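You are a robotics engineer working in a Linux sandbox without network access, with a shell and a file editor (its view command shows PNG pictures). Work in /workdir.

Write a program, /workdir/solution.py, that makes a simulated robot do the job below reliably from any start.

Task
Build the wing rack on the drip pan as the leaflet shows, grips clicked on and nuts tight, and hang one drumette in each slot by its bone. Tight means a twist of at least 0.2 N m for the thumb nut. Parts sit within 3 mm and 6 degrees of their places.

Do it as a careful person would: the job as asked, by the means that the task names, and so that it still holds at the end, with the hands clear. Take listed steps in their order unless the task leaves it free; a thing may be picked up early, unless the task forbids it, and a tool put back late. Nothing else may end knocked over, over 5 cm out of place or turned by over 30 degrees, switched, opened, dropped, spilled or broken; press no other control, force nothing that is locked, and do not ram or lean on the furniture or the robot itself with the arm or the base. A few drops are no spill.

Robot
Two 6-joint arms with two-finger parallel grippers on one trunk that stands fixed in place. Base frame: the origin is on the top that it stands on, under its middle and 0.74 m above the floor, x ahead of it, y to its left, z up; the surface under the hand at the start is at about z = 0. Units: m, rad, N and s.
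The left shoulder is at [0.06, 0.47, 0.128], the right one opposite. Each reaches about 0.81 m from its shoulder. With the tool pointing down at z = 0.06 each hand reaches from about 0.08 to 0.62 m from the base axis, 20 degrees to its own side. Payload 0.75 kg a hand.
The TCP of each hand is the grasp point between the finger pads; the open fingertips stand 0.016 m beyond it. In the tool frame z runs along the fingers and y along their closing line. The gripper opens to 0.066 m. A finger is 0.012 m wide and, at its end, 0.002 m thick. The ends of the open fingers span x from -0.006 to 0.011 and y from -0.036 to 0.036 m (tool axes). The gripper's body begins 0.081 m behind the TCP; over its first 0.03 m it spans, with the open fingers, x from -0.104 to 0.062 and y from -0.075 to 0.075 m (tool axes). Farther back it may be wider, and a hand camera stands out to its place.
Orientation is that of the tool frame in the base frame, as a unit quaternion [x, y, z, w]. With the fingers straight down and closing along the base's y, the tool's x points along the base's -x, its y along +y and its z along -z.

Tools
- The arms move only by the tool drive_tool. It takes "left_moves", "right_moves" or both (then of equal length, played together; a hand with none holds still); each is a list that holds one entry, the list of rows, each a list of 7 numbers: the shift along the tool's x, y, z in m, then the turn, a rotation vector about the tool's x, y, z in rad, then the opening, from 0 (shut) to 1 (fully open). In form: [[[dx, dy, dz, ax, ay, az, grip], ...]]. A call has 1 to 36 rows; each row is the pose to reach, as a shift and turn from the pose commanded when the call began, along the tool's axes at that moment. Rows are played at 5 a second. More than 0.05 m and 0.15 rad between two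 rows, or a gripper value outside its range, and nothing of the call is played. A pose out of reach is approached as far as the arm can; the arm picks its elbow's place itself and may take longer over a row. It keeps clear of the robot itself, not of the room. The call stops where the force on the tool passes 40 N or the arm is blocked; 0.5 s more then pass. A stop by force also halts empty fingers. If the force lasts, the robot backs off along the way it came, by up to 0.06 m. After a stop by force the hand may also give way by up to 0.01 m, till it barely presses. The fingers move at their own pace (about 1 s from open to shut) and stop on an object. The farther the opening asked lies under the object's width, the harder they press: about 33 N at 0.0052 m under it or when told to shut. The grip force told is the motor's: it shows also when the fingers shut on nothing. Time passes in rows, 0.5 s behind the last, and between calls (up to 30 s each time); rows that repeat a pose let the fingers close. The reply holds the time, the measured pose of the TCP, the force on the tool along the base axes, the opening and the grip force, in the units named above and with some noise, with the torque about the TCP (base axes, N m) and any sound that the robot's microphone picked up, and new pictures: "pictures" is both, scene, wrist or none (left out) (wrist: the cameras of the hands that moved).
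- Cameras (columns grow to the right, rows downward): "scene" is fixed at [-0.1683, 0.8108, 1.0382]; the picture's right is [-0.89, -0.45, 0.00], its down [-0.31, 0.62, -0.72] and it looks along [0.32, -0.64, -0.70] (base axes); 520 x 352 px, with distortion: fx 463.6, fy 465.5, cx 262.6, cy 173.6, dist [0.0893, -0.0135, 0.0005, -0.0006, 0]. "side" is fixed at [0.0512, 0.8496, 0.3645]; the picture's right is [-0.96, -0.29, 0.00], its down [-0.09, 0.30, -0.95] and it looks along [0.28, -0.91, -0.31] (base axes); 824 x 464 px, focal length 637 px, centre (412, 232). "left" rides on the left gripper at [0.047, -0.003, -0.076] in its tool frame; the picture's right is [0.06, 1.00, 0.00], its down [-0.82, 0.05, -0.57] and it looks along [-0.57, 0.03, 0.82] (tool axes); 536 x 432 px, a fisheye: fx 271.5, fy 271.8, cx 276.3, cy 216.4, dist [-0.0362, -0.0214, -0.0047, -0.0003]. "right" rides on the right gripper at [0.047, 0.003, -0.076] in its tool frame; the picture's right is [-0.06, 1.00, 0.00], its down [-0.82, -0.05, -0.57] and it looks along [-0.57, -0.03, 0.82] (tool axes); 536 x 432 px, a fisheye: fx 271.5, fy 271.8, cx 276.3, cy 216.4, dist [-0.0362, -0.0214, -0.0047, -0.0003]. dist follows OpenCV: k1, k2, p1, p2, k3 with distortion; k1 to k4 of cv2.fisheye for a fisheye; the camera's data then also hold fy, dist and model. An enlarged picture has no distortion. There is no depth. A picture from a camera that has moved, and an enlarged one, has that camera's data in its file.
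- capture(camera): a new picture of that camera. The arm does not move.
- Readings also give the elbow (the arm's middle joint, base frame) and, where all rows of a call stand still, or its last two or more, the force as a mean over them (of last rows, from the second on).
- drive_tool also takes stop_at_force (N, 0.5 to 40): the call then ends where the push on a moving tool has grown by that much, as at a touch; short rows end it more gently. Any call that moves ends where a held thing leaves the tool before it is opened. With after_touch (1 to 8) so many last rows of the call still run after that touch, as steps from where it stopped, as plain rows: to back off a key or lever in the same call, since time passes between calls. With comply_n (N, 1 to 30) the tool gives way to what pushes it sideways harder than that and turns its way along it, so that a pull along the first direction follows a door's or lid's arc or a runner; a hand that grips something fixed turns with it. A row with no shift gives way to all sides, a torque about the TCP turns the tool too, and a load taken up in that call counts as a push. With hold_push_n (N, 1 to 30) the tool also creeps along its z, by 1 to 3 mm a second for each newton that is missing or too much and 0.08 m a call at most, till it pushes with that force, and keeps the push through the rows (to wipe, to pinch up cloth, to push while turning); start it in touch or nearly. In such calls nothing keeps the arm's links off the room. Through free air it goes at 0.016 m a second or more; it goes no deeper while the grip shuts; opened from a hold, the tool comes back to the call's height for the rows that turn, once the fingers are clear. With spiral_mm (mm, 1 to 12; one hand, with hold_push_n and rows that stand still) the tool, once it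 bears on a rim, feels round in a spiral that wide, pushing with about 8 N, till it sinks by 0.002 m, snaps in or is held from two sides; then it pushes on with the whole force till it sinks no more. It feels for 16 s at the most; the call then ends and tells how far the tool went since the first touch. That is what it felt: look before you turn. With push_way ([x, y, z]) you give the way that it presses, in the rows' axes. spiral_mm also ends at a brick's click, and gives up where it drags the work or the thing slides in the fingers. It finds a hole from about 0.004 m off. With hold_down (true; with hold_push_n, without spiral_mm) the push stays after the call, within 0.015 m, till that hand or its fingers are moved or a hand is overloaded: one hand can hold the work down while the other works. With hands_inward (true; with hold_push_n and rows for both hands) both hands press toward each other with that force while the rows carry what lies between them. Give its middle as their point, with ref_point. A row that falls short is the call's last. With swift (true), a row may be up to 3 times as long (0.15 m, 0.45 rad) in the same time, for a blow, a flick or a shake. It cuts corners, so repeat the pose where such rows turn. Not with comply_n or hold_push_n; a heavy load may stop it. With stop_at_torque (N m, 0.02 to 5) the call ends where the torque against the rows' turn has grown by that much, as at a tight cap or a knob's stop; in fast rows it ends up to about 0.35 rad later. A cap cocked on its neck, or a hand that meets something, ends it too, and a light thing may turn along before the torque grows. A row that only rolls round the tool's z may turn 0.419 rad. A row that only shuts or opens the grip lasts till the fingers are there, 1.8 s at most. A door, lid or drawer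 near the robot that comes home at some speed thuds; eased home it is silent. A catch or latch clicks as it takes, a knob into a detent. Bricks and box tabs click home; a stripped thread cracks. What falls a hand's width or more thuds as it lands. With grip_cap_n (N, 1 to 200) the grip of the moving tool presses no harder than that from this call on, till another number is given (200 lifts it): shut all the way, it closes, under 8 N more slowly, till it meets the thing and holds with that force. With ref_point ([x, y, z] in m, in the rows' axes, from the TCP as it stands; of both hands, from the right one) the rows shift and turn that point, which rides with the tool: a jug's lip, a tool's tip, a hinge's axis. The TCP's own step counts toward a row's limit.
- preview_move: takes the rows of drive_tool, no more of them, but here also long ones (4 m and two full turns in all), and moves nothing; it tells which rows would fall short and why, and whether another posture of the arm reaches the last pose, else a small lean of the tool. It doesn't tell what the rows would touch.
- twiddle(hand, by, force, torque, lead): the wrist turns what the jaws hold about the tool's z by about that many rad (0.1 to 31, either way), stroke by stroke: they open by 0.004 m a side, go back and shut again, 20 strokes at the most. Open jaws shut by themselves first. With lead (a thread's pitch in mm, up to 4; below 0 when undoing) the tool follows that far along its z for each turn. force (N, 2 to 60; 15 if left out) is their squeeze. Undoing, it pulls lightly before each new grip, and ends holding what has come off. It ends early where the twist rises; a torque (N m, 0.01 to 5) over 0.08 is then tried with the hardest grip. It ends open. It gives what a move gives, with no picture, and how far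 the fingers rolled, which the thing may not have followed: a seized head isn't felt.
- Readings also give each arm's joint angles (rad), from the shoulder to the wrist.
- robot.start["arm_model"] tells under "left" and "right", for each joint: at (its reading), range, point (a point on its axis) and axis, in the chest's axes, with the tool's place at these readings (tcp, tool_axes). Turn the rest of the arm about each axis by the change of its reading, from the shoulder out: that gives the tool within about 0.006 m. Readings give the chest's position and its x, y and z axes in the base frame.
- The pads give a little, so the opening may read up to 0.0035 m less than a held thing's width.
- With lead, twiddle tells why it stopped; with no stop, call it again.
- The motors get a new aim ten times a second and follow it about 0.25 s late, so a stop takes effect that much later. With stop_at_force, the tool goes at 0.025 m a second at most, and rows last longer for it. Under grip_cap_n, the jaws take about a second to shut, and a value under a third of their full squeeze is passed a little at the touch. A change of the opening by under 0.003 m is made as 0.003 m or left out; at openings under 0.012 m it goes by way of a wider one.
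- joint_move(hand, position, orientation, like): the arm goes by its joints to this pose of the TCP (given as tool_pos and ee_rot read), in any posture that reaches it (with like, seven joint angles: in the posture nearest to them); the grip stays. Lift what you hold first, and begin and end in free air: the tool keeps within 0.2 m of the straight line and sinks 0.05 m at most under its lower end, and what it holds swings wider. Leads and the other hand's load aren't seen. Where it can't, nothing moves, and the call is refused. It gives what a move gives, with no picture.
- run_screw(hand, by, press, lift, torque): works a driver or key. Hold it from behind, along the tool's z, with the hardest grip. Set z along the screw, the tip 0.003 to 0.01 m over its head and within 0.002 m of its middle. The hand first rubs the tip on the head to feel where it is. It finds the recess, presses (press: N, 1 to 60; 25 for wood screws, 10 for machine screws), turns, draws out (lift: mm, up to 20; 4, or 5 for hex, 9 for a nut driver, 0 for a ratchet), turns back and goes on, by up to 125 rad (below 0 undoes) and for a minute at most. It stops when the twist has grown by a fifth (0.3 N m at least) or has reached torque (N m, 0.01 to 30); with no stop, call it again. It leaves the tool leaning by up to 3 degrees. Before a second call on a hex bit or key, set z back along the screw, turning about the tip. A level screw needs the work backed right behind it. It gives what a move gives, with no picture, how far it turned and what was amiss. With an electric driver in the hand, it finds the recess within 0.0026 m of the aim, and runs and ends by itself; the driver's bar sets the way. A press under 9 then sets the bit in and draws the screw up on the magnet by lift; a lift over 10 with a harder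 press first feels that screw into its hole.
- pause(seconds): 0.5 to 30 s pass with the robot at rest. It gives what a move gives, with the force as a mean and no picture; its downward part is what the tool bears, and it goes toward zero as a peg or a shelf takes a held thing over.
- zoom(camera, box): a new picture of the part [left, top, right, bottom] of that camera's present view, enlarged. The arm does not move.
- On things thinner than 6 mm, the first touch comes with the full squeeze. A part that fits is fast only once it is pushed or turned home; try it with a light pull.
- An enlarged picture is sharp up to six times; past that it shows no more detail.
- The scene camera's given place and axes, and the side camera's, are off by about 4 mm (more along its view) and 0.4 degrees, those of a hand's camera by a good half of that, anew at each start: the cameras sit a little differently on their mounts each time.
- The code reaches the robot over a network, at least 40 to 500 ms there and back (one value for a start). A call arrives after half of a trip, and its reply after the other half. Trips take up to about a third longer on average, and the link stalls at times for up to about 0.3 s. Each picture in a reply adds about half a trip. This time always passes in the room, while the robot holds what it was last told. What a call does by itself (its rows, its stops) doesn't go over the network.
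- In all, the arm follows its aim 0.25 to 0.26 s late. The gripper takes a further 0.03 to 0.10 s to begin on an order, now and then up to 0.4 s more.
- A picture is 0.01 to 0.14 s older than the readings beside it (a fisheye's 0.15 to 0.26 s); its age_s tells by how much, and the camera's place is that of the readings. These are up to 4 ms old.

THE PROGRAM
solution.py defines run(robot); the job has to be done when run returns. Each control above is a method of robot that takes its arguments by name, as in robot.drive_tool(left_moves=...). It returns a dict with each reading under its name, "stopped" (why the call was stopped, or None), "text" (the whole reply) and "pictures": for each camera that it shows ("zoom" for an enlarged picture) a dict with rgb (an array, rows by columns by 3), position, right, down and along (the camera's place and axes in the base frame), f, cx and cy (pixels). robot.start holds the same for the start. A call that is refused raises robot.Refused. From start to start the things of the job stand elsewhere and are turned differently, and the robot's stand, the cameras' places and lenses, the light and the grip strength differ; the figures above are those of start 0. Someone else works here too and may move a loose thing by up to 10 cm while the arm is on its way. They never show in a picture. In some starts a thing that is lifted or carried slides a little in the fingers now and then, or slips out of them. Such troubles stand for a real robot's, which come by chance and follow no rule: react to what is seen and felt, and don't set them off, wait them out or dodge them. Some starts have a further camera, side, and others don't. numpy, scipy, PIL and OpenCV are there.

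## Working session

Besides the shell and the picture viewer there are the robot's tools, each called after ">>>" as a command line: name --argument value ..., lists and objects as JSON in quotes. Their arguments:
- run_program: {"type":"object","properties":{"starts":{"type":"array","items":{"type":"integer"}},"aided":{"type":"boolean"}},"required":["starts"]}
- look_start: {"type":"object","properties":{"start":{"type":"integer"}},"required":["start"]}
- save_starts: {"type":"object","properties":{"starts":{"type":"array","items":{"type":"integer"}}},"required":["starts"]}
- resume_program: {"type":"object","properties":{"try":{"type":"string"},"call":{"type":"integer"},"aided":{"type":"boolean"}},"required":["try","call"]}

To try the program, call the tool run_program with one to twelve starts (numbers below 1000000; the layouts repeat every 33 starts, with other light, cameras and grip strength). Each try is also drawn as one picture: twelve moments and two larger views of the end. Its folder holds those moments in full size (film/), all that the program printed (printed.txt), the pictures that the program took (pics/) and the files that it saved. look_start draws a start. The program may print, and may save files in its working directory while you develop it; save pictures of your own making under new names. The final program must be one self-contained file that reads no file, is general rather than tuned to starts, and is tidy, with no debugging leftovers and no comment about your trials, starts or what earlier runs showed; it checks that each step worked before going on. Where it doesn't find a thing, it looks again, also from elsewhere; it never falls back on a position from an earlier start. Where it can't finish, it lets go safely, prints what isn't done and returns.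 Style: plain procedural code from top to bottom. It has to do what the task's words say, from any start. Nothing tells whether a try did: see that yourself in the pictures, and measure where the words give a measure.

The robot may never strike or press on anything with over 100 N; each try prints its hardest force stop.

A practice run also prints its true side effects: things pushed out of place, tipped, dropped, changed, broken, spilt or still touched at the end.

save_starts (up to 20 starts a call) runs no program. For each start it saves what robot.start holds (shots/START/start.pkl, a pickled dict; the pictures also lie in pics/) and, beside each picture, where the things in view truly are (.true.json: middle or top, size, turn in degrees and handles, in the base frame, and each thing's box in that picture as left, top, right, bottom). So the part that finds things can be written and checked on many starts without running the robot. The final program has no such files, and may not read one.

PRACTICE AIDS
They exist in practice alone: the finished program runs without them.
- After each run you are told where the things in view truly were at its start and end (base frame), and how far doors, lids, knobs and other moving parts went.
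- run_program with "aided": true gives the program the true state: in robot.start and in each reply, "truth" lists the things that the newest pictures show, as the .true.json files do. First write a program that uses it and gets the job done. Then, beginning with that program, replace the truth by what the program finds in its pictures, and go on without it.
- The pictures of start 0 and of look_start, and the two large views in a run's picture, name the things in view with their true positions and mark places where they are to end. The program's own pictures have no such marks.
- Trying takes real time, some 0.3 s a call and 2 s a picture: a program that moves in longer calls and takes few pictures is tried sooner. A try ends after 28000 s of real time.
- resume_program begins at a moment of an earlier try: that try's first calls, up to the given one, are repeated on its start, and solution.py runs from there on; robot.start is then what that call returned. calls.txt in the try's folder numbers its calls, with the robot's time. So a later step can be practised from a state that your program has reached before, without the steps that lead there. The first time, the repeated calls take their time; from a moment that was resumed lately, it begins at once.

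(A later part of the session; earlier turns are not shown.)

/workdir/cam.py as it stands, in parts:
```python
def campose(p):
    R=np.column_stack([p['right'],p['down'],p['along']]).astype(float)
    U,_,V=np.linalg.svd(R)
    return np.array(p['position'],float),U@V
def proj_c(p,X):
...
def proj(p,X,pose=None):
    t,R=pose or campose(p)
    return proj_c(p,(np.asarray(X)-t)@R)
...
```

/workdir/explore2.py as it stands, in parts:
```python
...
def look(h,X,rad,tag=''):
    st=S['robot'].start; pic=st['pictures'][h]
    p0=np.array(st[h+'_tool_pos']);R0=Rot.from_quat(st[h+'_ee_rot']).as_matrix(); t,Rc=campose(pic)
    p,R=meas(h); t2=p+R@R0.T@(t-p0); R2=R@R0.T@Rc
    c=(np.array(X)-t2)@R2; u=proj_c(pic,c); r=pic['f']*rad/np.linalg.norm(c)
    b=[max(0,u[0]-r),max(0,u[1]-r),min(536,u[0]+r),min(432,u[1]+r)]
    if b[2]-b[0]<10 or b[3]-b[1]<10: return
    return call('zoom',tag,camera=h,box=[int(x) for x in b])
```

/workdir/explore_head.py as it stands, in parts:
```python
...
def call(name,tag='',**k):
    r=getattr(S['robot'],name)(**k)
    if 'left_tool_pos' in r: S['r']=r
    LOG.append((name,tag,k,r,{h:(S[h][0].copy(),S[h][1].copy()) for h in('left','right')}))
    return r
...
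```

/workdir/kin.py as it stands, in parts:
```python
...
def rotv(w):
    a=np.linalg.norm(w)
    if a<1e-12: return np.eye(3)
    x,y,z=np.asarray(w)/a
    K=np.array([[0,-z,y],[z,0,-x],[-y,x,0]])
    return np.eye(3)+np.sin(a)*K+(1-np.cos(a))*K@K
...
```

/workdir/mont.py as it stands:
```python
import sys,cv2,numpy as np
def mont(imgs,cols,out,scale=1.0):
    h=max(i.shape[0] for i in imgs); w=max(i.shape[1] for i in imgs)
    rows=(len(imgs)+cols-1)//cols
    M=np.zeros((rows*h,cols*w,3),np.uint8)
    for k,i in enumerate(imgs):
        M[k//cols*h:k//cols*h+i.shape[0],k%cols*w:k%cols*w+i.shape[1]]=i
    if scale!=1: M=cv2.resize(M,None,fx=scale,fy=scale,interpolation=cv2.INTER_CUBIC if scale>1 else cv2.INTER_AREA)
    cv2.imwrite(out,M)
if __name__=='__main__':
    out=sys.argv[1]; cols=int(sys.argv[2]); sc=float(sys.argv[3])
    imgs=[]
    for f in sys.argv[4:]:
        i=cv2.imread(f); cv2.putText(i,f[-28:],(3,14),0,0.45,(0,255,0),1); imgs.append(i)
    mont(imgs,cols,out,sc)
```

>>> run_program --starts '[0]'

```text
start 0: the program ran to its end; ended at 132 s after 123 calls; force stops 0; side effects: none; picture: runs/006_start0/film.png
truly, at the start (base frame, m): drip pan middle [0.373, -0.04, 0.019], turned -90.0 degrees; steam cup middle [0.094, -0.151, 0.014], turned -116.0 degrees; rack post middle [0.416, -0.235, 0.07], turned -93.0 degrees; rack post middle [0.504, -0.24, 0.07], turned -93.0 degrees; slotted rack plate middle [0.321, 0.145, 0.03], turned -90.0 degrees; glazed drumette middle [0.192, 0.358, 0.047], turned 104.0 degrees; glazed drumette middle [0.207, 0.298, 0.047], turned 171.0 degrees; glazed drumette middle [0.256, 0.374, 0.047], turned -122.0 degrees; glazed drumette middle [0.272, 0.314, 0.047], turned -55.0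 degrees; glazed drumette middle [0.321, 0.391, 0.047], turned 12.0 degrees; glazed drumette middle [0.336, 0.331, 0.047], turned 79.0 degrees; glazed drumette middle [0.285, -0.425, 0.047], turned 144.0 degrees; glazed drumette middle [0.309, -0.482, 0.047], turned -149.0 degrees; glazed drumette middle [0.346, -0.4, 0.047], turned -82.0 degrees; glazed drumette middle [0.371, -0.456, 0.047], turned -15.0 degrees; glazed drumette middle [0.407, -0.373, 0.047], turned 52.0 degrees
truly, at the end (base frame, m): drip pan middle [0.373, -0.04, 0.019], turned -90.0 degrees; steam cup middle [0.094, -0.151, 0.014], turned -116.0 degrees; rack post middle [0.416, -0.235, 0.07], turned -93.0 degrees; rack post middle [0.504, -0.24, 0.07], turned -93.0 degrees; slotted rack plate middle [0.321, 0.145, 0.03], turned -90.0 degrees; glazed drumette middle [0.192, 0.358, 0.047], turned 104.0 degrees; glazed drumette middle [0.207, 0.298, 0.047], turned 171.0 degrees; glazed drumette middle [0.256, 0.374, 0.047], turned -122.0 degrees; glazed drumette middle [0.272, 0.314, 0.047], turned -55.0 degrees; glazed drumette middle [0.321, 0.391, 0.047], turned 12.0 degrees; glazed drumette middle [0.336, 0.331, 0.047], turned 79.0 degrees; glazed drumette middle [0.285, -0.425, 0.047], turned 144.0 degrees; glazed drumette middle [0.309, -0.482, 0.047], turned -149.0 degrees; glazed drumette middle [0.346, -0.4, 0.047], turned -82.0 degrees; glazed drumette middle [0.371, -0.456, 0.047], turned -15.0 degrees; glazed drumette middle [0.407, -0.373, 0.047], turned 52.0 degrees
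7 2.5 0.4] deg [ 0.23 -0.23  0.8 ] F [1.9, 0.7, 1.1] t 73.4 None
 right cmd [ 0.3  -0.42  0.14] err mm [0.3 1.8 4. ] deg [ 0.34 -0.46  0.46] F [0.1, -0.8, 1.6] t 74.6 None
 right cmd [ 0.2997 -0.4218  0.136 ] err mm [0.5 2.7 3.9] deg [ 0.57 -0.69  0.46] F [-0.4, 1.0, 0.5] t 75.5 None
 right cmd [ 0.2998 -0.4193  0.19  ] err mm [-3.9  1.4 -5.6] deg [ 0.23  0.92 -0.  ] F [0.4, -0.1, -2.3] t 79.0 None
 right cmd [ 0.12 -0.16  0.19] err mm [ 1.8 -4.4 -2.5] deg [-0.46 -0.46  0.11] F [-0.2, -2.5, -1.8] t 81.9 None
 right cmd [ 0.12 -0.16  0.1 ] err mm [4.4 2.2 1.8] deg [ 0.34 -0.46  0.  ] F [-0.4, 0.4, 1.1] t 83.3 None
 right cmd [ 0.1156 -0.1622  0.0982] err mm [ 5.3  1.4 -0. ] deg [ 0.   -0.92  0.12] F [0.5, 1.4, 1.0] t 84.1 None
 right cmd [ 0.09 -0.18  0.1 ] err mm [ 2.9  0.7 -1.1] deg [-0.41 -0.57 -0.65] F [0.0, 2.1, 0.2] t 90.0 None
 right cmd [ 0.0871 -0.1807  0.1011] err mm [ 3.   1.3 -2.5] deg [-0.48 -0.81 -0.65] F [-0.5, 3.1, 0.6] t 90.9 None
 right cmd [ 0.12 -0.2   0.2 ] err mm [-0.9 -2.2 -7.9] deg [-1.26 -0.23  0.46] F [0.5, -0.3, -1.9] t 96.4 None
 right cmd [ 0.3  -0.3   0.25] err mm [-1.3 -0.1 -3.5] deg [-0.23  0.34 -0.34] F [-3.3, -1.3, -2.4] t 98.6 None
 left cmd [0.33  0.145 0.16 ] err mm [-0.1  3.   2.2] deg [ 0.    0.23 -0.11] F [-1.6, 2.1, -1.2] t 100.9 None
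 left cmd [0.3301 0.142  0.1578] err mm [0.9 2.7 2.6] deg [-0.    0.34 -0.11] F [-1.6, 3.9, 0.4] t 101.7 None
 left cmd [0.33  0.145 0.16 ] err mm [-0.1  0.1 -0.9] deg [0.08 0.24 0.16] F [1.0, -0.8, 1.1] t 107.3 None
 left cmd [0.3301 0.1449 0.1609] err mm [ 0.3  0.2 -1.7] deg [0.16 0.32 0.32] F [1.3, -1.4, -0.2] t 108.2 None
 left cmd [0.33 0.1  0.16] err mm [-1.2  3.3  1.6] deg [ 0.08  0.08 -0.16] F [-1.9, 4.1, -1.0] t 111.5 None
 left cmd [0.3312 0.0967 0.1584] err mm [-0.   3.   2.1] deg [ 0.16  0.   -0.24] F [-2.0, 3.2, -1.1] t 112.3 None
 left cmd [0.25  0.145 0.11 ] err mm [ 2.  -0.1 -0.2] deg [ 0.34  0.   -0.34] F [2.5, -2.3, 0.2] t 118.0 None
 left cmd [0.248  0.1451 0.1102] err mm [ 2.9 -0.3 -0.1] deg [ 0.23 -0.23 -0.23] F [1.7, -2.2, 0.0] t 118.8 None
 left cmd [0.25 0.12 0.1 ] err mm [-0.1  3.9  1.4] deg [-0.08 -0.08  0.32] F [-1.2, 2.6, 0.0] t 124.6 None
 left cmd [0.2501 0.1161 0.0986] err mm [0.9 5.3 1.4] deg [-0.16 -0.16  0.65] F [-1.2, 4.0, 0.7] t 125.4 None
 left cmd [0.33 0.22 0.1 ] err mm [-0.4 -1.4 -2.1] deg [ 0.  0. -0.] F [1.7, -1.8, 0.3] t 129.4 None
 left cmd [0.3304 0.2214 0.1021] err mm [-0.6 -2.2 -2.3] deg [-0.24 -0.08 -0.16] F [1.8, -2.5, -0.6] t 130.2 None
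```

```bash
cd /workdir; cat > ld.py <<'E'
import pickle,numpy as np,cv2
from kin import *
exec(open('/workdir/cam.py').read())
np.set_printoptions(precision=4,suppress=True,linewidth=200)
from mont import mont
def pics(run):
    L=pickle.load(open(f'/workdir/runs/{run}/log.pkl','rb')); out=[]; last=L[0][3]
    for n,tag,k,r,c in L:
        if 'left_tool_pos' in r: last=r
        if n in('zoom','capture'):
            p=dict(r['pictures']['zoom' if n=='zoom' else k['camera']]); p['cam']=k['camera']; p['read']=last; p['tag']=tag; out.append(p)
    return L[0][3],out
def lab(p,s):
    i=np.ascontiguousarray(p['rgb'][...,::-1]); cv2.putText(i,str(s),(3,16),0,0.6,(0,255,0),2); return i
E
python3 - <<'E'
from ld import *
st,P=pics('006_start0')
z=[i for i,p in enumerate(P) if p['tag']=='z']
print(len(P),z)
mont([lab(P[i],i) for i in z[:12]],4,'v/a.png',0.8)
mont([lab(P[i],i) for i in z[12:24]],4,'v/b.png',0.8)
mont([lab(P[i],i) for i in z[24:]],4,'v/c.png',0.8)
E
```

```text
51 [1, 2, 4, 5, 7, 9, 10, 12, 13, 15, 16, 18, 19, 21, 22, 23, 25, 26, 28, 29, 31, 32, 34, 36, 38, 40, 42, 44, 45, 47, 48, 50]
```

View /workdir/v/a.png

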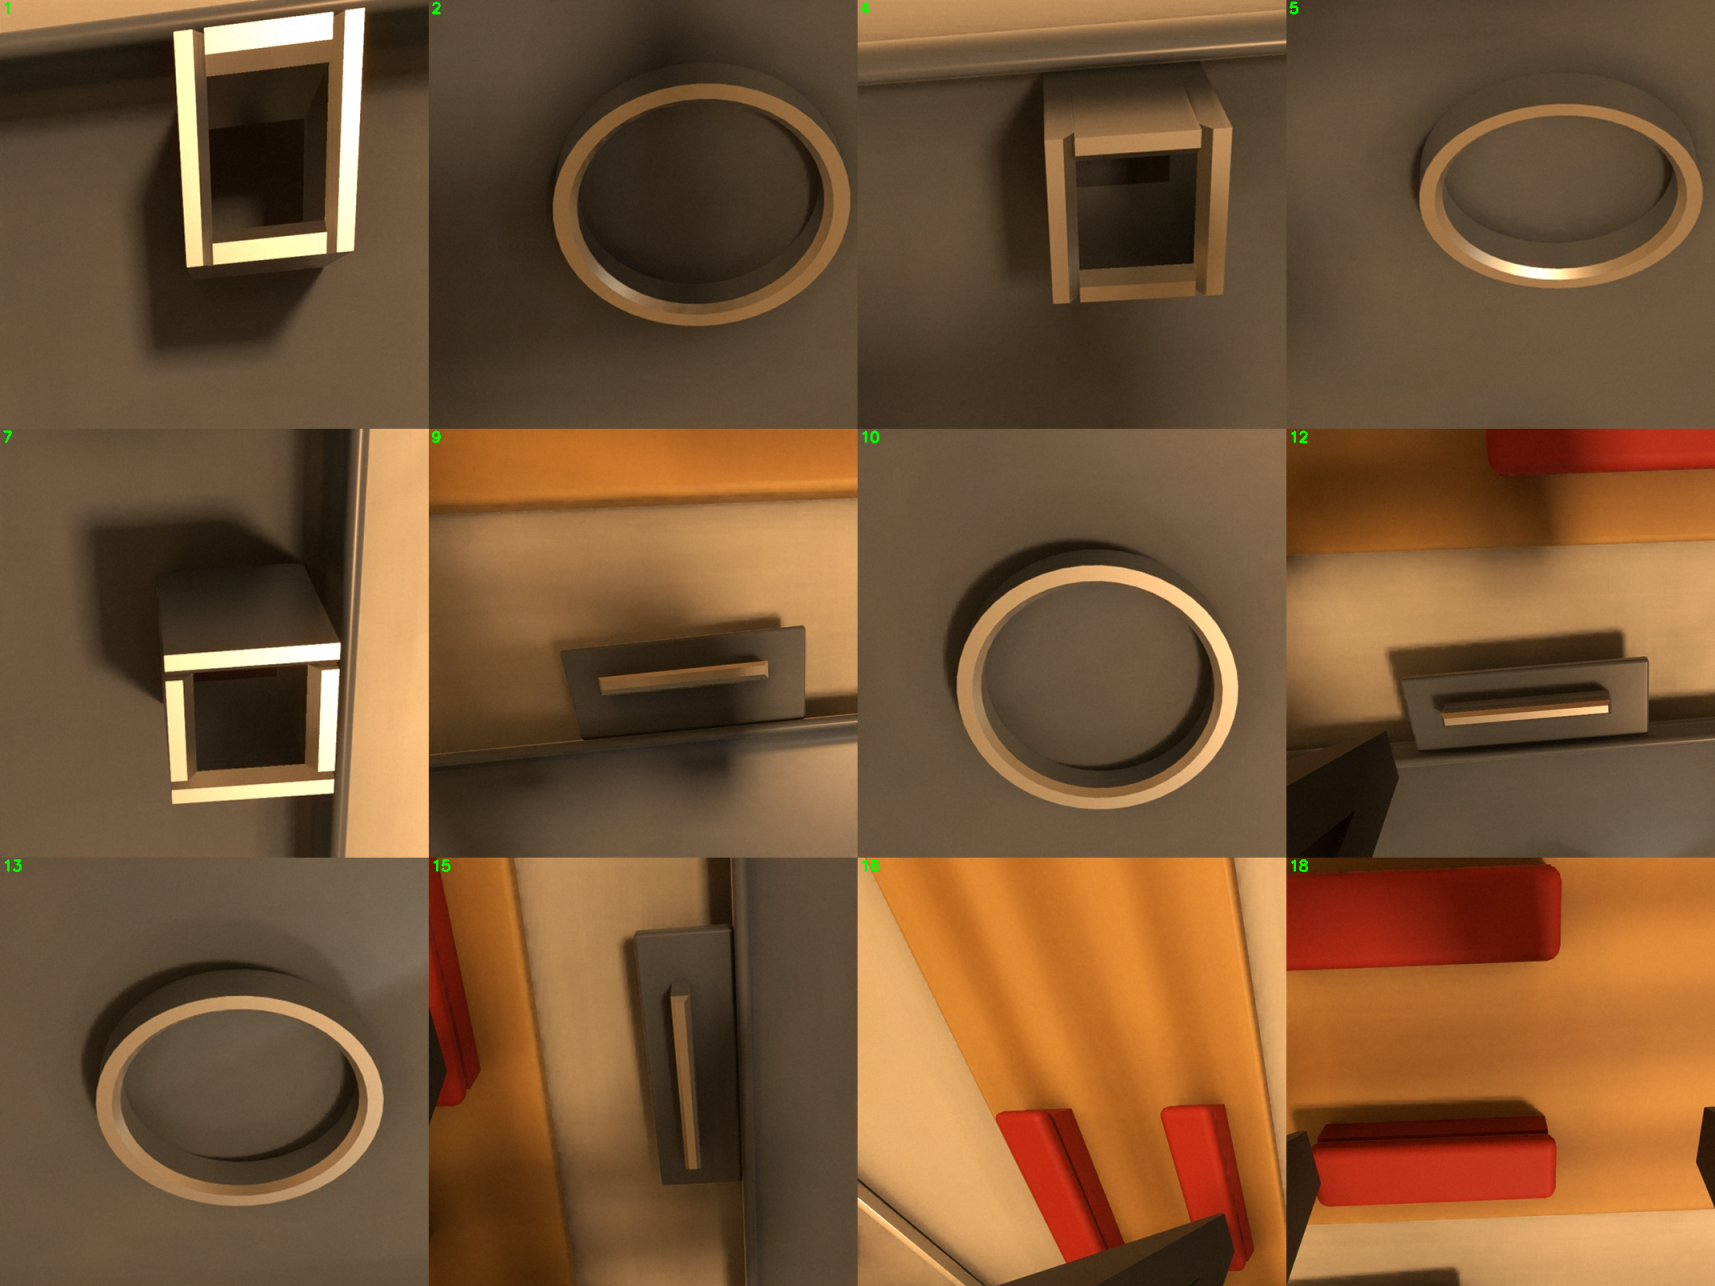

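View /workdir/v/b.png

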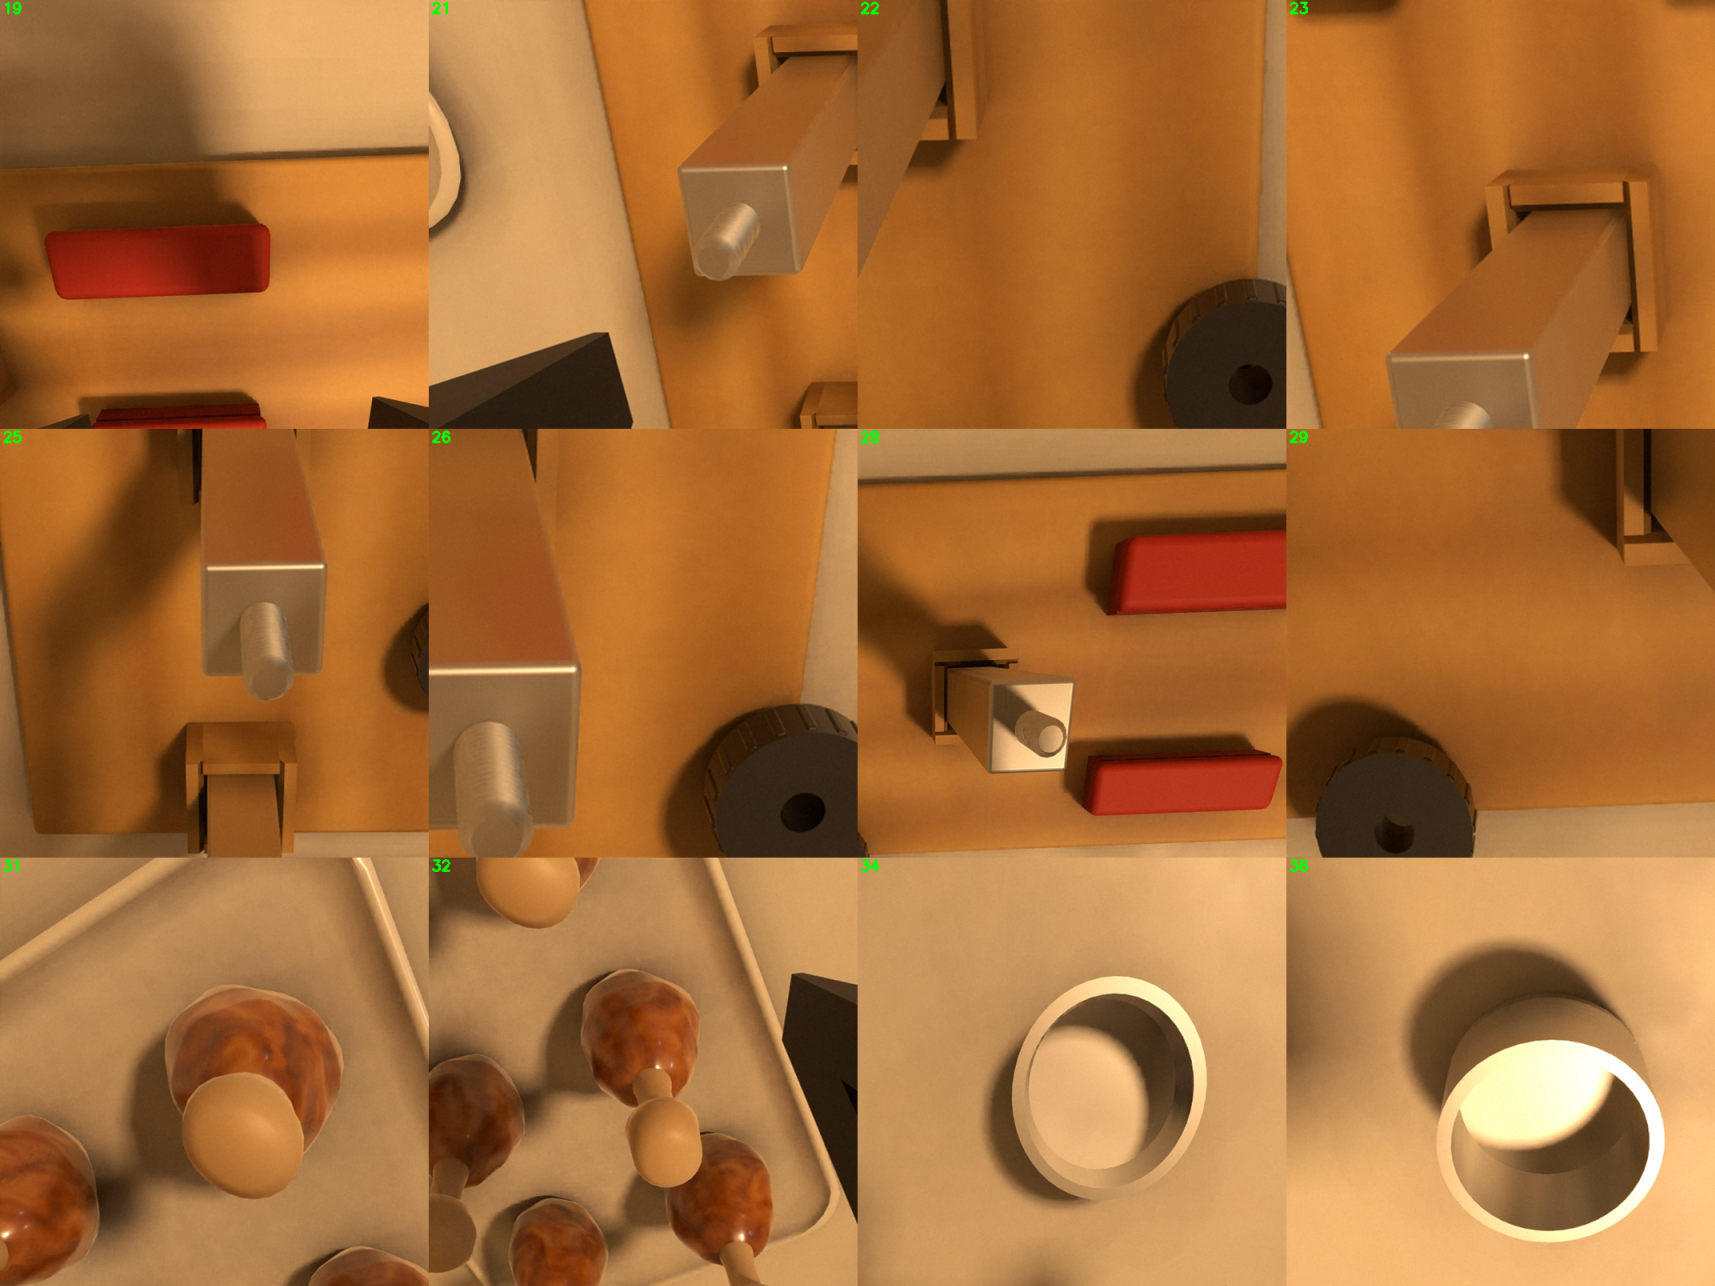

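View /workdir/v/c.png

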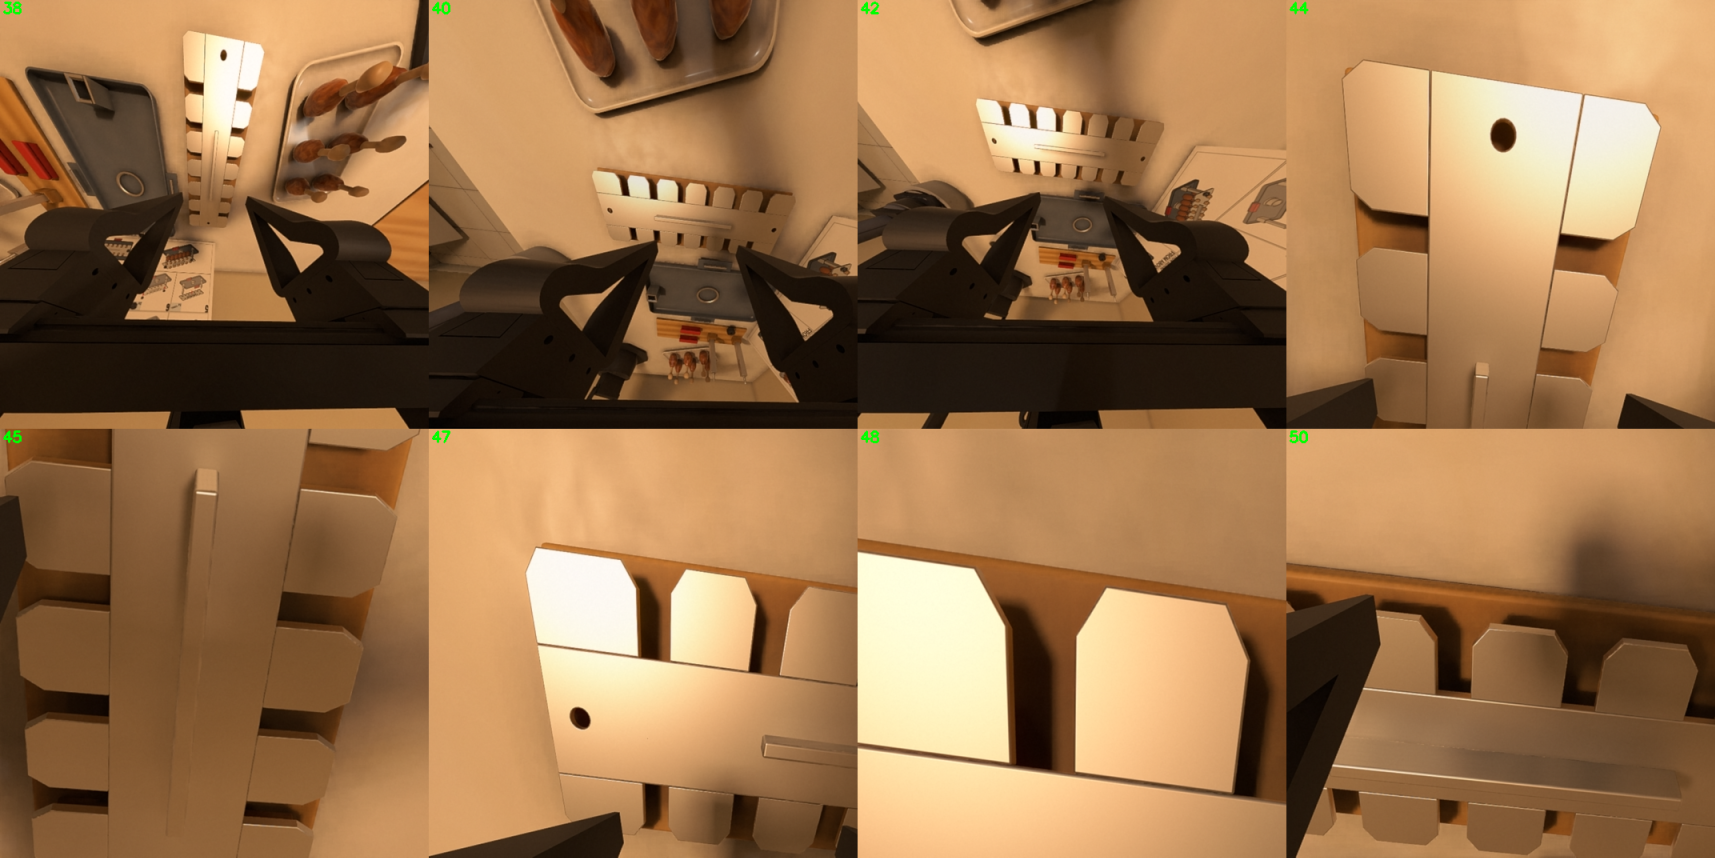

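```bash
cd /workdir; cat > edge.py <<'E'
import numpy as np, cv2
from scipy.optimize import least_squares
from ld import *
UP=np.array([0,0,1.])
def seg(a,b,n1,n2,step=0.004,n=None,trim=0.0006):
    a=np.array(a,float);b=np.array(b,float);L=np.linalg.norm(b-a);t=(b-a)/L
    n=n or max(2,int(L/step)); s=trim+(np.arange(n)+.5)/n*(L-2*trim)
    return np.hstack([a+s[:,None]*t,np.tile(np.r_[t,n1,n2],(n,1))])
def circ(c,r,n,inner=False,bottom=False):
    a=(np.arange(n)+.5)/n*2*np.pi; o=np.c_[np.cos(a),np.sin(a),0*a]; t=np.c_[-np.sin(a),np.cos(a),0*a]; s=-o if inner else o
    return np.hstack([c+r*o,t,s,s if bottom else np.tile(UP,(n,1))])
def poly(pts,z,ns,bottom=False,closed=True,inner=False,trim=0.0006):
    out=[]
    for i in range(len(pts)-(not closed)):
        a=np.r_[pts[i],z];b=np.r_[pts[(i+1)%len(pts)],z];o=np.cross(b-a,UP);o/=np.linalg.norm(o)
        if inner:o=-o
        out.append(seg(a,b,o,o if bottom else UP,n=ns[i%len(ns)],trim=trim))
    return np.vstack(out)
def rect(cx,cy,hx,hy): return [(cx-hx,cy-hy),(cx+hx,cy-hy),(cx+hx,cy+hy),(cx-hx,cy+hy)]
def rrect(hx,hy,r,k=4):
    o=[]
    for i,(sx,sy) in enumerate([(1,-1),(1,1),(-1,1),(-1,-1)]):
        for a in np.linspace(-np.pi/2,0,k+1)+i*np.pi/2: o.append((sx*(hx-r)+r*np.cos(a),sy*(hy-r)+r*np.sin(a)))
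    return o
def feat(p):
    if 'L' not in p:
        p['L']=cv2.GaussianBlur(np.log(p['rgb'].astype(np.float32)+12),(0,0),0.8)
        g=p['rgb'].max(2)
        m=(cv2.GaussianBlur(g,(0,0),1.5)>48).astype(np.uint8)
        m=cv2.morphologyEx(m,cv2.MORPH_OPEN,np.ones((1,1),np.uint8))
        dark=cv2.morphologyEx(1-m,cv2.MORPH_OPEN,np.ones((15,15),np.uint8))
        p['ok']=cv2.dilate(dark,np.ones((7,7),np.uint8))==0
    return p['L']
def samp(I,uv):
    sh=uv.shape[:-1]; m=uv.reshape(-1,uv.shape[-2] if uv.ndim>2 else 1,2).astype(np.float32)
    return cv2.remap(I,m[...,0],m[...,1],cv2.INTER_LINEAR,borderMode=cv2.BORDER_REPLICATE).reshape(*sh,-1)
def visible(M,t):
    d=t-M[:,:3]; d/=np.linalg.norm(d,axis=1)[:,None]
    return np.maximum((d*M[:,6:9]).sum(1),(d*M[:,9:12]).sum(1))>0.03
def match(p,M,pose,rng,thr=0.02):
    L=feat(p); t,R=pose
    uv=proj(p,M[:,:3],pose); d=proj(p,M[:,:3]+1e-4*M[:,3:6],pose)-uv; d/=np.linalg.norm(d,axis=1)[:,None]+1e-12
    n=np.c_[-d[:,1],d[:,0]]; H,W=L.shape[:2]
    ok=visible(M,t)&(((M[:,:3]-t)@R)[:,2]>0.01)&(uv[:,0]>3)&(uv[:,0]<W-4)&(uv[:,1]>3)&(uv[:,1]<H-4)
    ii=np.clip(uv.round().astype(int),0,[W-1,H-1]); ok&=p['ok'][ii[:,1],ii[:,0]]
    s=np.arange(-rng-1,rng+1.01,0.5)
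    pr=sum(samp(L,uv[:,None]+s[None,:,None]*n[:,None]+k*d[:,None]) for k in(-1.5,0,1.5))/3
    g=np.sqrt(((pr[:,2:]-pr[:,:-2])**2).mean(2)); s=s[1:-1]
    pk=(g[:,1:-1]>=g[:,:-2])&(g[:,1:-1]>g[:,2:])&(g[:,1:-1]>thr)
    sc=np.where(pk,np.sqrt(g[:,1:-1])*np.exp(-.5*(s[1:-1]/(0.6*rng))**2),0); j=sc.argmax(1)+1; i=np.arange(len(M))
    ok&=sc.max(1)>0
    a,b,c=g[i,j-1],g[i,j],g[i,j+1]; off=s[j]+0.25*(a-c)/(a-2*b+c-1e-9)
    return np.where(ok)[0],(uv+off[:,None]*n)[ok],n[ok],b[ok]
def draw(p,M,pose,m=None,sc=2):
    I=cv2.resize(np.ascontiguousarray(p['rgb'][...,::-1]),None,fx=sc,fy=sc,interpolation=cv2.INTER_CUBIC)
    v=visible(M,pose[0])&(((M[:,:3]-pose[0])@pose[1])[:,2]>0.01)
    for u in proj(p,M[v,:3],pose):
        if np.abs(u).max()<3000: cv2.circle(I,tuple(int(x) for x in ((u+.5)*sc-.5)*16),16,(0,255,0),-1,cv2.LINE_AA,4)
    return I
def moved(M,c,yaw):
    R=rotv([0,0,yaw]); o=(M[:,:12].reshape(-1,4,3)@R.T).reshape(-1,12); o[:,:3]+=c; return o
PAN=dict(hx=155,hy=85,r=15,h=18,hxb=154,hyb=84,tu=35,tv=108,tz=15,ru=22,rv=97,rw=1.2,rz=24,su=134,so=11.5,si=9.5,sz=38,ro=26,ri=23,riz=11)
def pan(g):
    g={k:v/1000 for k,v in g.items()}; E=[]
    E.append(poly(rrect(g['hx'],g['hy'],g['r']),g['h'],[1,1,1,1,24,1,1,1,1,48],trim=0))
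    for s in(1,-1):
        e=[poly([(g['tu'],g['hy']+.002),(g['tu'],g['tv']),(-g['tu'],g['tv']),(-g['tu'],g['hy']+.002)],g['tz'],[6,20,6],closed=False),
           poly(rect(0,g['rv'],g['ru'],g['rw']),g['rz'],[14,2],trim=0.0003),
           poly(rect(g['su'],0,g['so'],g['so']),g['sz'],[8],trim=.003),poly(rect(g['su'],0,g['si'],g['si']),g['sz'],[8],trim=.001,inner=True)]
        E.append(moved(np.vstack(e),0,0 if s>0 else np.pi))
    E+= [circ(np.array([0,0,g['riz']]),g['ro'],40),circ(np.array([0,0,g['riz']]),g['ri'],40,inner=True)]
    return np.vstack(E)
E
python3 - <<'E'
from edge import *
st,P=pics('003_start0') if False else (None,None)
import json
p=json.load(open('runs/003_start0/pics/009_zoom.json')); p['rgb']=cv2.imread('runs/003_start0/pics/009_zoom.png')[...,::-1].copy()
M=moved(pan(PAN),[0.373,-0.04,0],0)
cv2.imwrite('v/a.png',draw(p,M,campose(p)))
E
```

```text
(no output)
```

View /workdir/v/a.png

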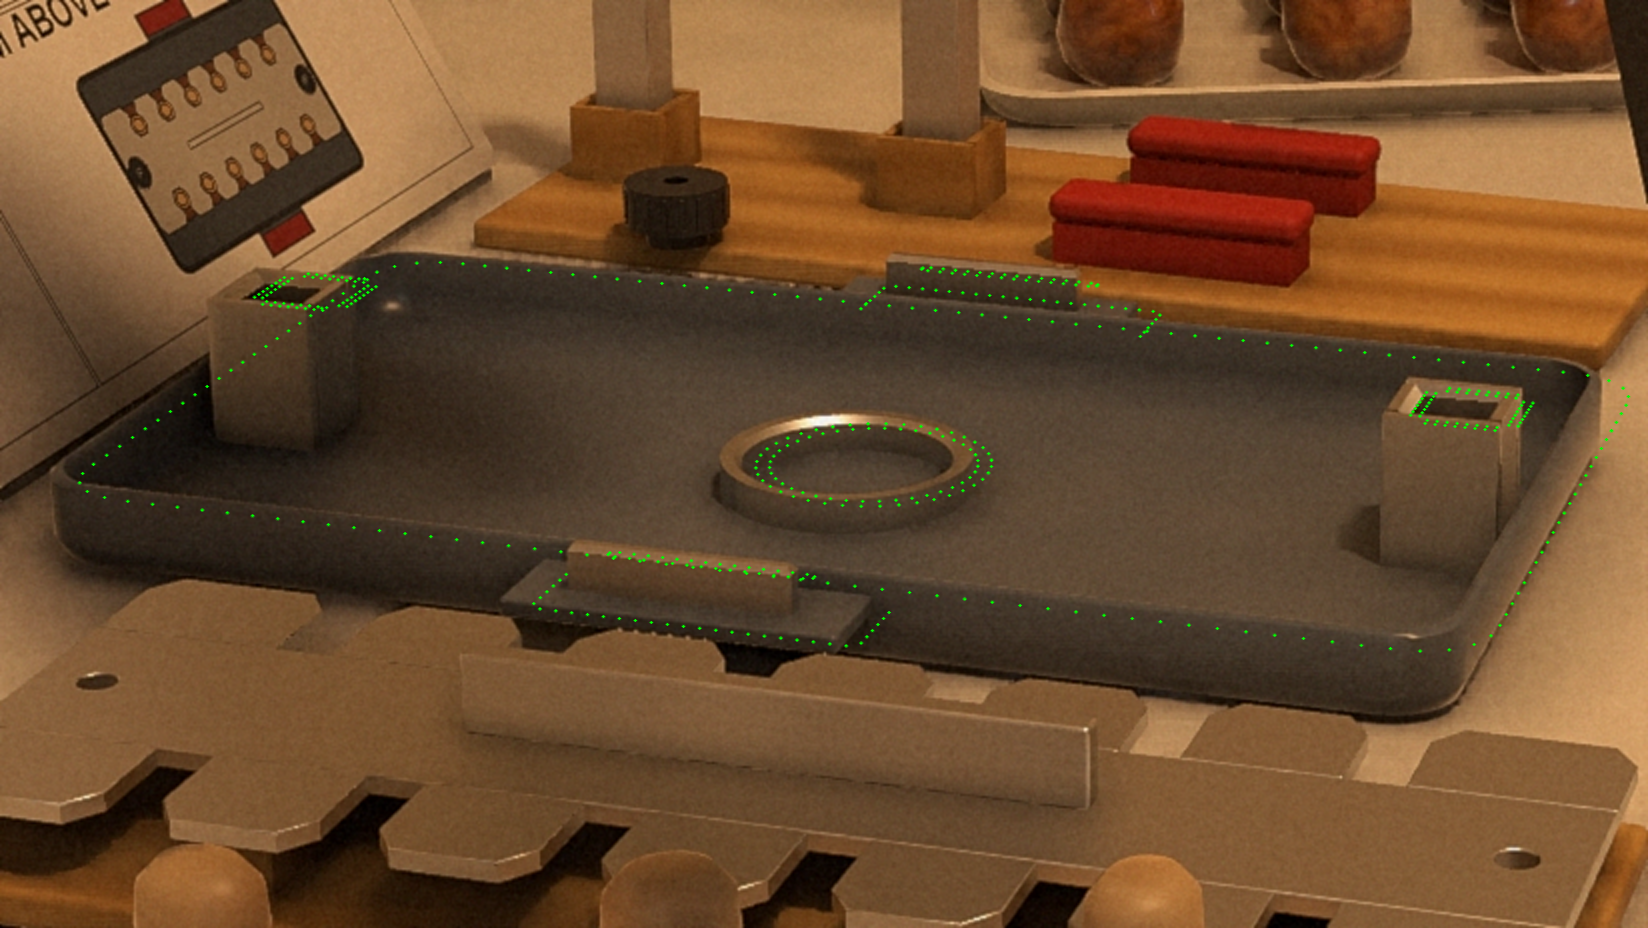

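```bash
cd /workdir; cat > ba.py <<'E'
from edge import *
def coarse(p,M,span=8,step=0.5):
    L=feat(p).mean(2); B=cv2.GaussianBlur(L,(0,0),2.5); gx=cv2.Sobel(B,cv2.CV_32F,1,0)/8; gy=cv2.Sobel(B,cv2.CV_32F,0,1)/8
    G=np.dstack([gx,gy])*p['ok'][...,None]; t,R=campose(p); M=M[visible(M,t)]
    best=(-1,None)
    for c,sp,stp in ((np.zeros(3),span,1.0),(None,1,0.33)):
        if c is None: c=best[1]
        a=np.arange(-sp,sp+.01,stp); W=np.radians(np.stack(np.meshgrid(a,a,a),-1).reshape(-1,3))+c
        Rs=Rot.from_rotvec(W).as_matrix()@R
        X=np.einsum('nj,kji->kni',M[:,:3]-t,Rs); uv=proj_c(p,X)
        d=proj(p,M[:,:3]+1e-4*M[:,3:6])-proj(p,M[:,:3]); d/=np.linalg.norm(d,axis=1)[:,None]; n=np.c_[-d[:,1],d[:,0]]
        g=cv2.remap(G.astype(np.float32),uv[...,0].astype(np.float32),uv[...,1].astype(np.float32),cv2.INTER_LINEAR)
        s=np.minimum(np.abs((g*n).sum(2)),0.08).sum(1); k=s.argmax(); best=(s[k],W[k])
    return np.r_[0,0,0,best[1]]
def cpose(p,x):
    t,R=campose(p); return t+x[:3],rotv(x[3:])@R
def bundle(groups,X,model,g,free,rngs,prior=0.006,verbose=True):
    g=dict(g)
    for rng in rngs:
        M=model(g); obs=[]
        for k,G in enumerate(groups):
            for p in G:
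                sc=max(1,p['f']/400)
                i,uv,n,w=match(p,M,cpose(p,X[k]),rng*sc)
                obs.append((k,p,i,uv,n,0.5*sc**.5))
        nf=len(free)
        for it in range(4):
            M=model(g); dM=[]
            for f in free:
                g2=dict(g); g2[f]+=0.01; dM.append((model(g2)[:,:3]-M[:,:3])/0.01)
            N=nf+6*len(groups); H=np.zeros((N,N)); b=np.zeros(N); al=[]
            for k,p,i,uv,n,sg in obs:
                if not len(i): continue
                f=lambda P,x:((proj(p,P,cpose(p,x))-uv)*n).sum(1)
                r=f(M[i,:3],X[k]); J=np.zeros((len(i),N))
                for j in range(nf): J[:,j]=(f(M[i,:3]+dM[j][i]*.01,X[k])-r)/.01
                for j in range(6): J[:,nf+6*k+j]=(f(M[i,:3],X[k]+np.eye(6)[j]*1e-6)-r)/1e-6
                w=1/(1+(r/(sg*max(1,rng/3)))**2)/sg**2; H+=J.T@(J*w[:,None]); b+=J.T@(w*r); al.append(r/sg)
            pw=np.r_[np.full(nf,1.0),np.tile(np.r_[[1/prior**2]*3,[1/0.1**2]*3],len(groups))]
            H+=np.diag(pw); b[nf:]+=pw[nf:]*np.ravel(X)
            d=-np.linalg.solve(H,b)
            for j,f in enumerate(free): g[f]+=d[j]
            X=X+d[nf:].reshape(-1,6)
        al=np.concatenate(al)
        if verbose: print(rng,len(al),np.median(np.abs(al)).round(2),{f:round(float(g[f]),2) for f in free})
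    return X,g
def group(P):
    G=[]
    for p in P:
        if G and np.linalg.norm(p['position']-G[-1][0]['position'])<0.001 and np.abs(p['right']-G[-1][0]['right']).max()<.01: G[-1].append(p)
        else: G.append([p])
    return G
E
python3 - <<'E'
from ba import *
G=group(pics('004_start0')[1]); G=G[:15]+G[17:24]
G6=group(pics('006_start0')[1]); G+=G6[:6]
model=lambda g: moved(pan(g),[0.373,-0.04,0],0)
g=dict(PAN,so=13,si=10.5,ro=28,ri=25,rz=26,h=20,ru=24,tz=16)
X=np.array([coarse(k[0],model(g)) for k in G])
print(np.degrees(X[:,3:]).round(1))
X,g=bundle([k[:1] for k in G],X,model,g,[],[8,6,4])
free=[k for k in g if k not in('hx','sz','hxb','hyb')]
X,g=bundle([k[:1] for k in G],X,model,g,free,[4,3,3])
X,g=bundle(G,X,model,g,free,[4,3,3,2,2,2])
for k,x in zip(G,X): print(k[0]['cam'],k[0]['position'],(x[:3]*1000).round(1),np.degrees(x[3:]).round(2))
pickle.dump((X,g),open('ba1.pkl','wb'))
mont([draw(p,model(g),cpose(p,X[k]),sc=1) for k,j in [(1,0),(2,0),(6,0),(22,1),(23,1),(24,1),(25,1),(25,2),(27,1)] for p in [G[k][j]]],3,'v/a.png')
E
```

```text
[[-2.3  0.7 -2. ]
 [-3.  -0.3 -1. ]
 [-3.  -0.3 -1.3]
 [-4.7  3.3 -2.4]
 [-2.3  0.7 -1. ]
 [-2.3  0.7 -1. ]
 [-1.3  0.3 -1. ]
 [-5.4  1.3 -1. ]
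 [-2.3  0.7 -1. ]
 [-2.3  0.7 -1. ]
 [-2.7  0.3 -1. ]
 [-2.4  0.3 -1.3]
 [-2.3  0.7 -2. ]
 [-4.3  2.  -1.7]
 [-1.7 -0.7 -2.3]
 [ 2.   2.   1. ]
 [ 2.3  0.3  0.3]
 [ 1.3  1.3  1. ]
 [ 1.3  1.7  2.3]
 [-0.   1.7  2.7]
 [ 1.   1.7  1.7]
 [ 1.3  1.   0.3]
 [-3.  -0.  -1.3]
 [-2.  -0.3 -1.3]
 [-2.7 -0.  -2. ]
 [-1.3  0.7 -1. ]
 [-1.3  1.3 -1. ]
 [-1.3  0.7 -2. ]]
8 10135 2.18 {}
6 9995 1.76 {}
4 9894 1.47 {}
4 9908 1.1 {'hy': 84.69, 'r': 14.32, 'h': 19.93, 'tu': 35.99, 'tv': 108.4, 'tz': 15.92, 'ru': 24.05, 'rv': 97.27, 'rw': 0.71, 'rz': 25.87, 'su': 134.8, 'so': 12.68, 'si': 9.96, 'ro': 28.44, 'ri': 24.46, 'riz': 10.91}
3 9852 0.92 {'hy': 84.69, 'r': 14.08, 'h': 20.07, 'tu': 36.11, 'tv': 108.54, 'tz': 16.22, 'ru': 24.1, 'rv': 97.32, 'rw': 0.27, 'rz': 25.62, 'su': 134.98, 'so': 12.83, 'si': 9.72, 'ro': 28.55, 'ri': 24.34, 'riz': 11.25}
3 9826 0.83 {'hy': 84.72, 'r': 14.15, 'h': 20.07, 'tu': 36.12, 'tv': 108.61, 'tz': 16.35, 'ru': 24.1, 'rv': 97.39, 'rw': 0.04, 'rz': 25.4, 'su': 134.97, 'so': 12.93, 'si': 9.6, 'ro': 28.57, 'ri': 24.34, 'riz': 11.38}
4 10504 0.91 {'hy': 84.57, 'r': 13.9, 'h': 20.03, 'tu': 36.13, 'tv': 108.67, 'tz': 16.41, 'ru': 24.15, 'rv': 97.52, 'rw': 0.0, 'rz': 25.24, 'su': 135.08, 'so': 12.92, 'si': 9.59, 'ro': 28.59, 'ri': 24.31, 'riz': 11.23}
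3 10407 0.87 {'hy': 84.51, 'r': 13.76, 'h': 20.15, 'tu': 36.13, 'tv': 108.79, 'tz': 16.54, 'ru': 24.13, 'rv': 97.61, 'rw': -0.0, 'rz': 25.22, 'su': 135.11, 'so': 12.97, 'si': 9.56, 'ro': 28.63, 'ri': 24.35, 'riz': 11.29}
3 10388 0.85 {'hy': 84.35, 'r': 13.43, 'h': 20.32, 'tu': 36.16, 'tv': 108.96, 'tz': 16.64, 'ru': 24.19, 'rv': 97.77, 'rw': -0.0, 'rz': 25.2, 'su': 135.25, 'so': 12.97, 'si': 9.56, 'ro': 28.67, 'ri': 24.4, 'riz': 11.27}
2 9929 0.75 {'hy': 84.18, 'r': 13.06, 'h': 20.47, 'tu': 36.21, 'tv': 109.19, 'tz': 16.59, 'ru': 24.22, 'rv': 97.94, 'rw': -0.0, 'rz': 25.14, 'su': 135.29, 'so': 13.03, 'si': 9.53, 'ro': 28.71, 'ri': 24.44, 'riz': 11.24}
2 9877 0.69 {'hy': 83.98, 'r': 12.61, 'h': 20.45, 'tu': 36.25, 'tv': 109.35, 'tz': 16.64, 'ru': 24.25, 'rv': 98.03, 'rw': -0.0, 'rz': 25.19, 'su': 135.27, 'so': 13.04, 'si': 9.52, 'ro': 28.74, 'ri': 24.46, 'riz': 11.25}
2 9871 0.67 {'hy': 83.84, 'r': 12.31, 'h': 20.41, 'tu': 36.29, 'tv': 109.44, 'tz': 16.58, 'ru': 24.32, 'rv': 98.08, 'rw': -0.0, 'rz': 25.13, 'su': 135.27, 'so': 13.03, 'si': 9.53, 'ro': 28.75, 'ri': 24.46, 'riz': 11.24}
right [ 0.3257 -0.035   0.2726] [ 5.  -4.6  6.7] [-1.72  1.51 -1.12]
right [ 0.3274 -0.0336  0.1826] [ 4.2 -3.3  5.3] [-1.9  1.4 -1.1]
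right [ 0.2352 -0.0326  0.1877] [ 2.6 -3.9  4.4] [-1.72  0.86 -1.15]
right [ 0.3898 -0.0326  0.1908] [-7.7  1.7 -3.3] [-5.11  0.89 -2.36]
right [ 0.3339 -0.0697  0.2702] [ 2.8 -5.3  6.7] [-1.68  1.17 -1.23]
right [ 0.3661 -0.0843  0.2651] [ 2.9 -7.2  5.8] [-1.43  1.14 -1.18]
right [ 0.3636 -0.1424  0.2288] [ 4.6 11.6  9.4] [-4.75  1.48 -0.85]
right [ 0.3648 -0.0309  0.1904] [ 0.1 -8.9 -2.3] [-2.77  1.72 -1.19]
right [ 0.3976 -0.0742  0.2655] [ 4.8 -8.   4.6] [-1.34  1.45 -1.14]
right [ 0.3307 -0.0711  0.2701] [ 3.5 -5.3  6.9] [-1.64  1.26 -1.16]
right [ 0.3345 -0.0046  0.2691] [ 5.5 -3.2  4.6] [-2.01  1.42 -1.22]
right [0.369  0.0074 0.2695] [ 6.3 -3.5  3.1] [-2.06  1.47 -1.26]
right [ 0.3191 -0.0379  0.2716] [ 4.8 -4.3  6.5] [-1.78  1.45 -1.16]
right [ 0.3301 -0.0392  0.2784] [ 3.4 -6.9  0.1] [-3.    2.07 -0.98]
right [ 0.2881 -0.0388  0.2311] [ 5.  -5.3  5.3] [-0.75  0.89 -1.93]
left [0.3116 0.0217 0.2834] [0.9 6.9 5.6] [0.67 1.97 1.57]
left [0.3129 0.0196 0.1951] [-9.3 -7.8 -1.9] [ 4.59 -1.92  1.11]
left [0.322  0.0568 0.2853] [1.2 7.  9.9] [0.45 1.65 1.61]
left [0.3543 0.0718 0.2867] [ 3.2 12.8  7. ] [-0.19  1.81  1.65]
left [0.3533 0.1499 0.2381] [1.3 4.3 8.9] [0.7  1.79 2.47]
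left [0.3116 0.0224 0.2861] [1.7 7.9 9. ] [-0.07  1.76  1.56]
left [ 0.3371 -0.0176  0.2875] [4.3 1.2 8.2] [0.86 1.73 1.69]
right [ 0.2526 -0.0453  0.1739] [ 2.1 -4.9  3.1] [-1.26  0.86 -1.12]
right [ 0.1741 -0.047   0.1657] [1.2 1.2 1.7] [-2.54  0.25 -1.83]
right [ 0.2476 -0.1053  0.1659] [ 5.2 -7.3  4.6] [-1.34  1.01 -1.02]
right [ 0.3574 -0.1255  0.1651] [-0.5  1.3  4.3] [-2.59  0.86 -1.73]
right [ 0.3581 -0.1869  0.1659] [2.7 0.1 2.8] [-1.98  1.5  -0.88]
right [ 0.283  -0.1254  0.1769] [-1.9 -3.9 -5.2] [-0.26 -0.39 -2.12]
```

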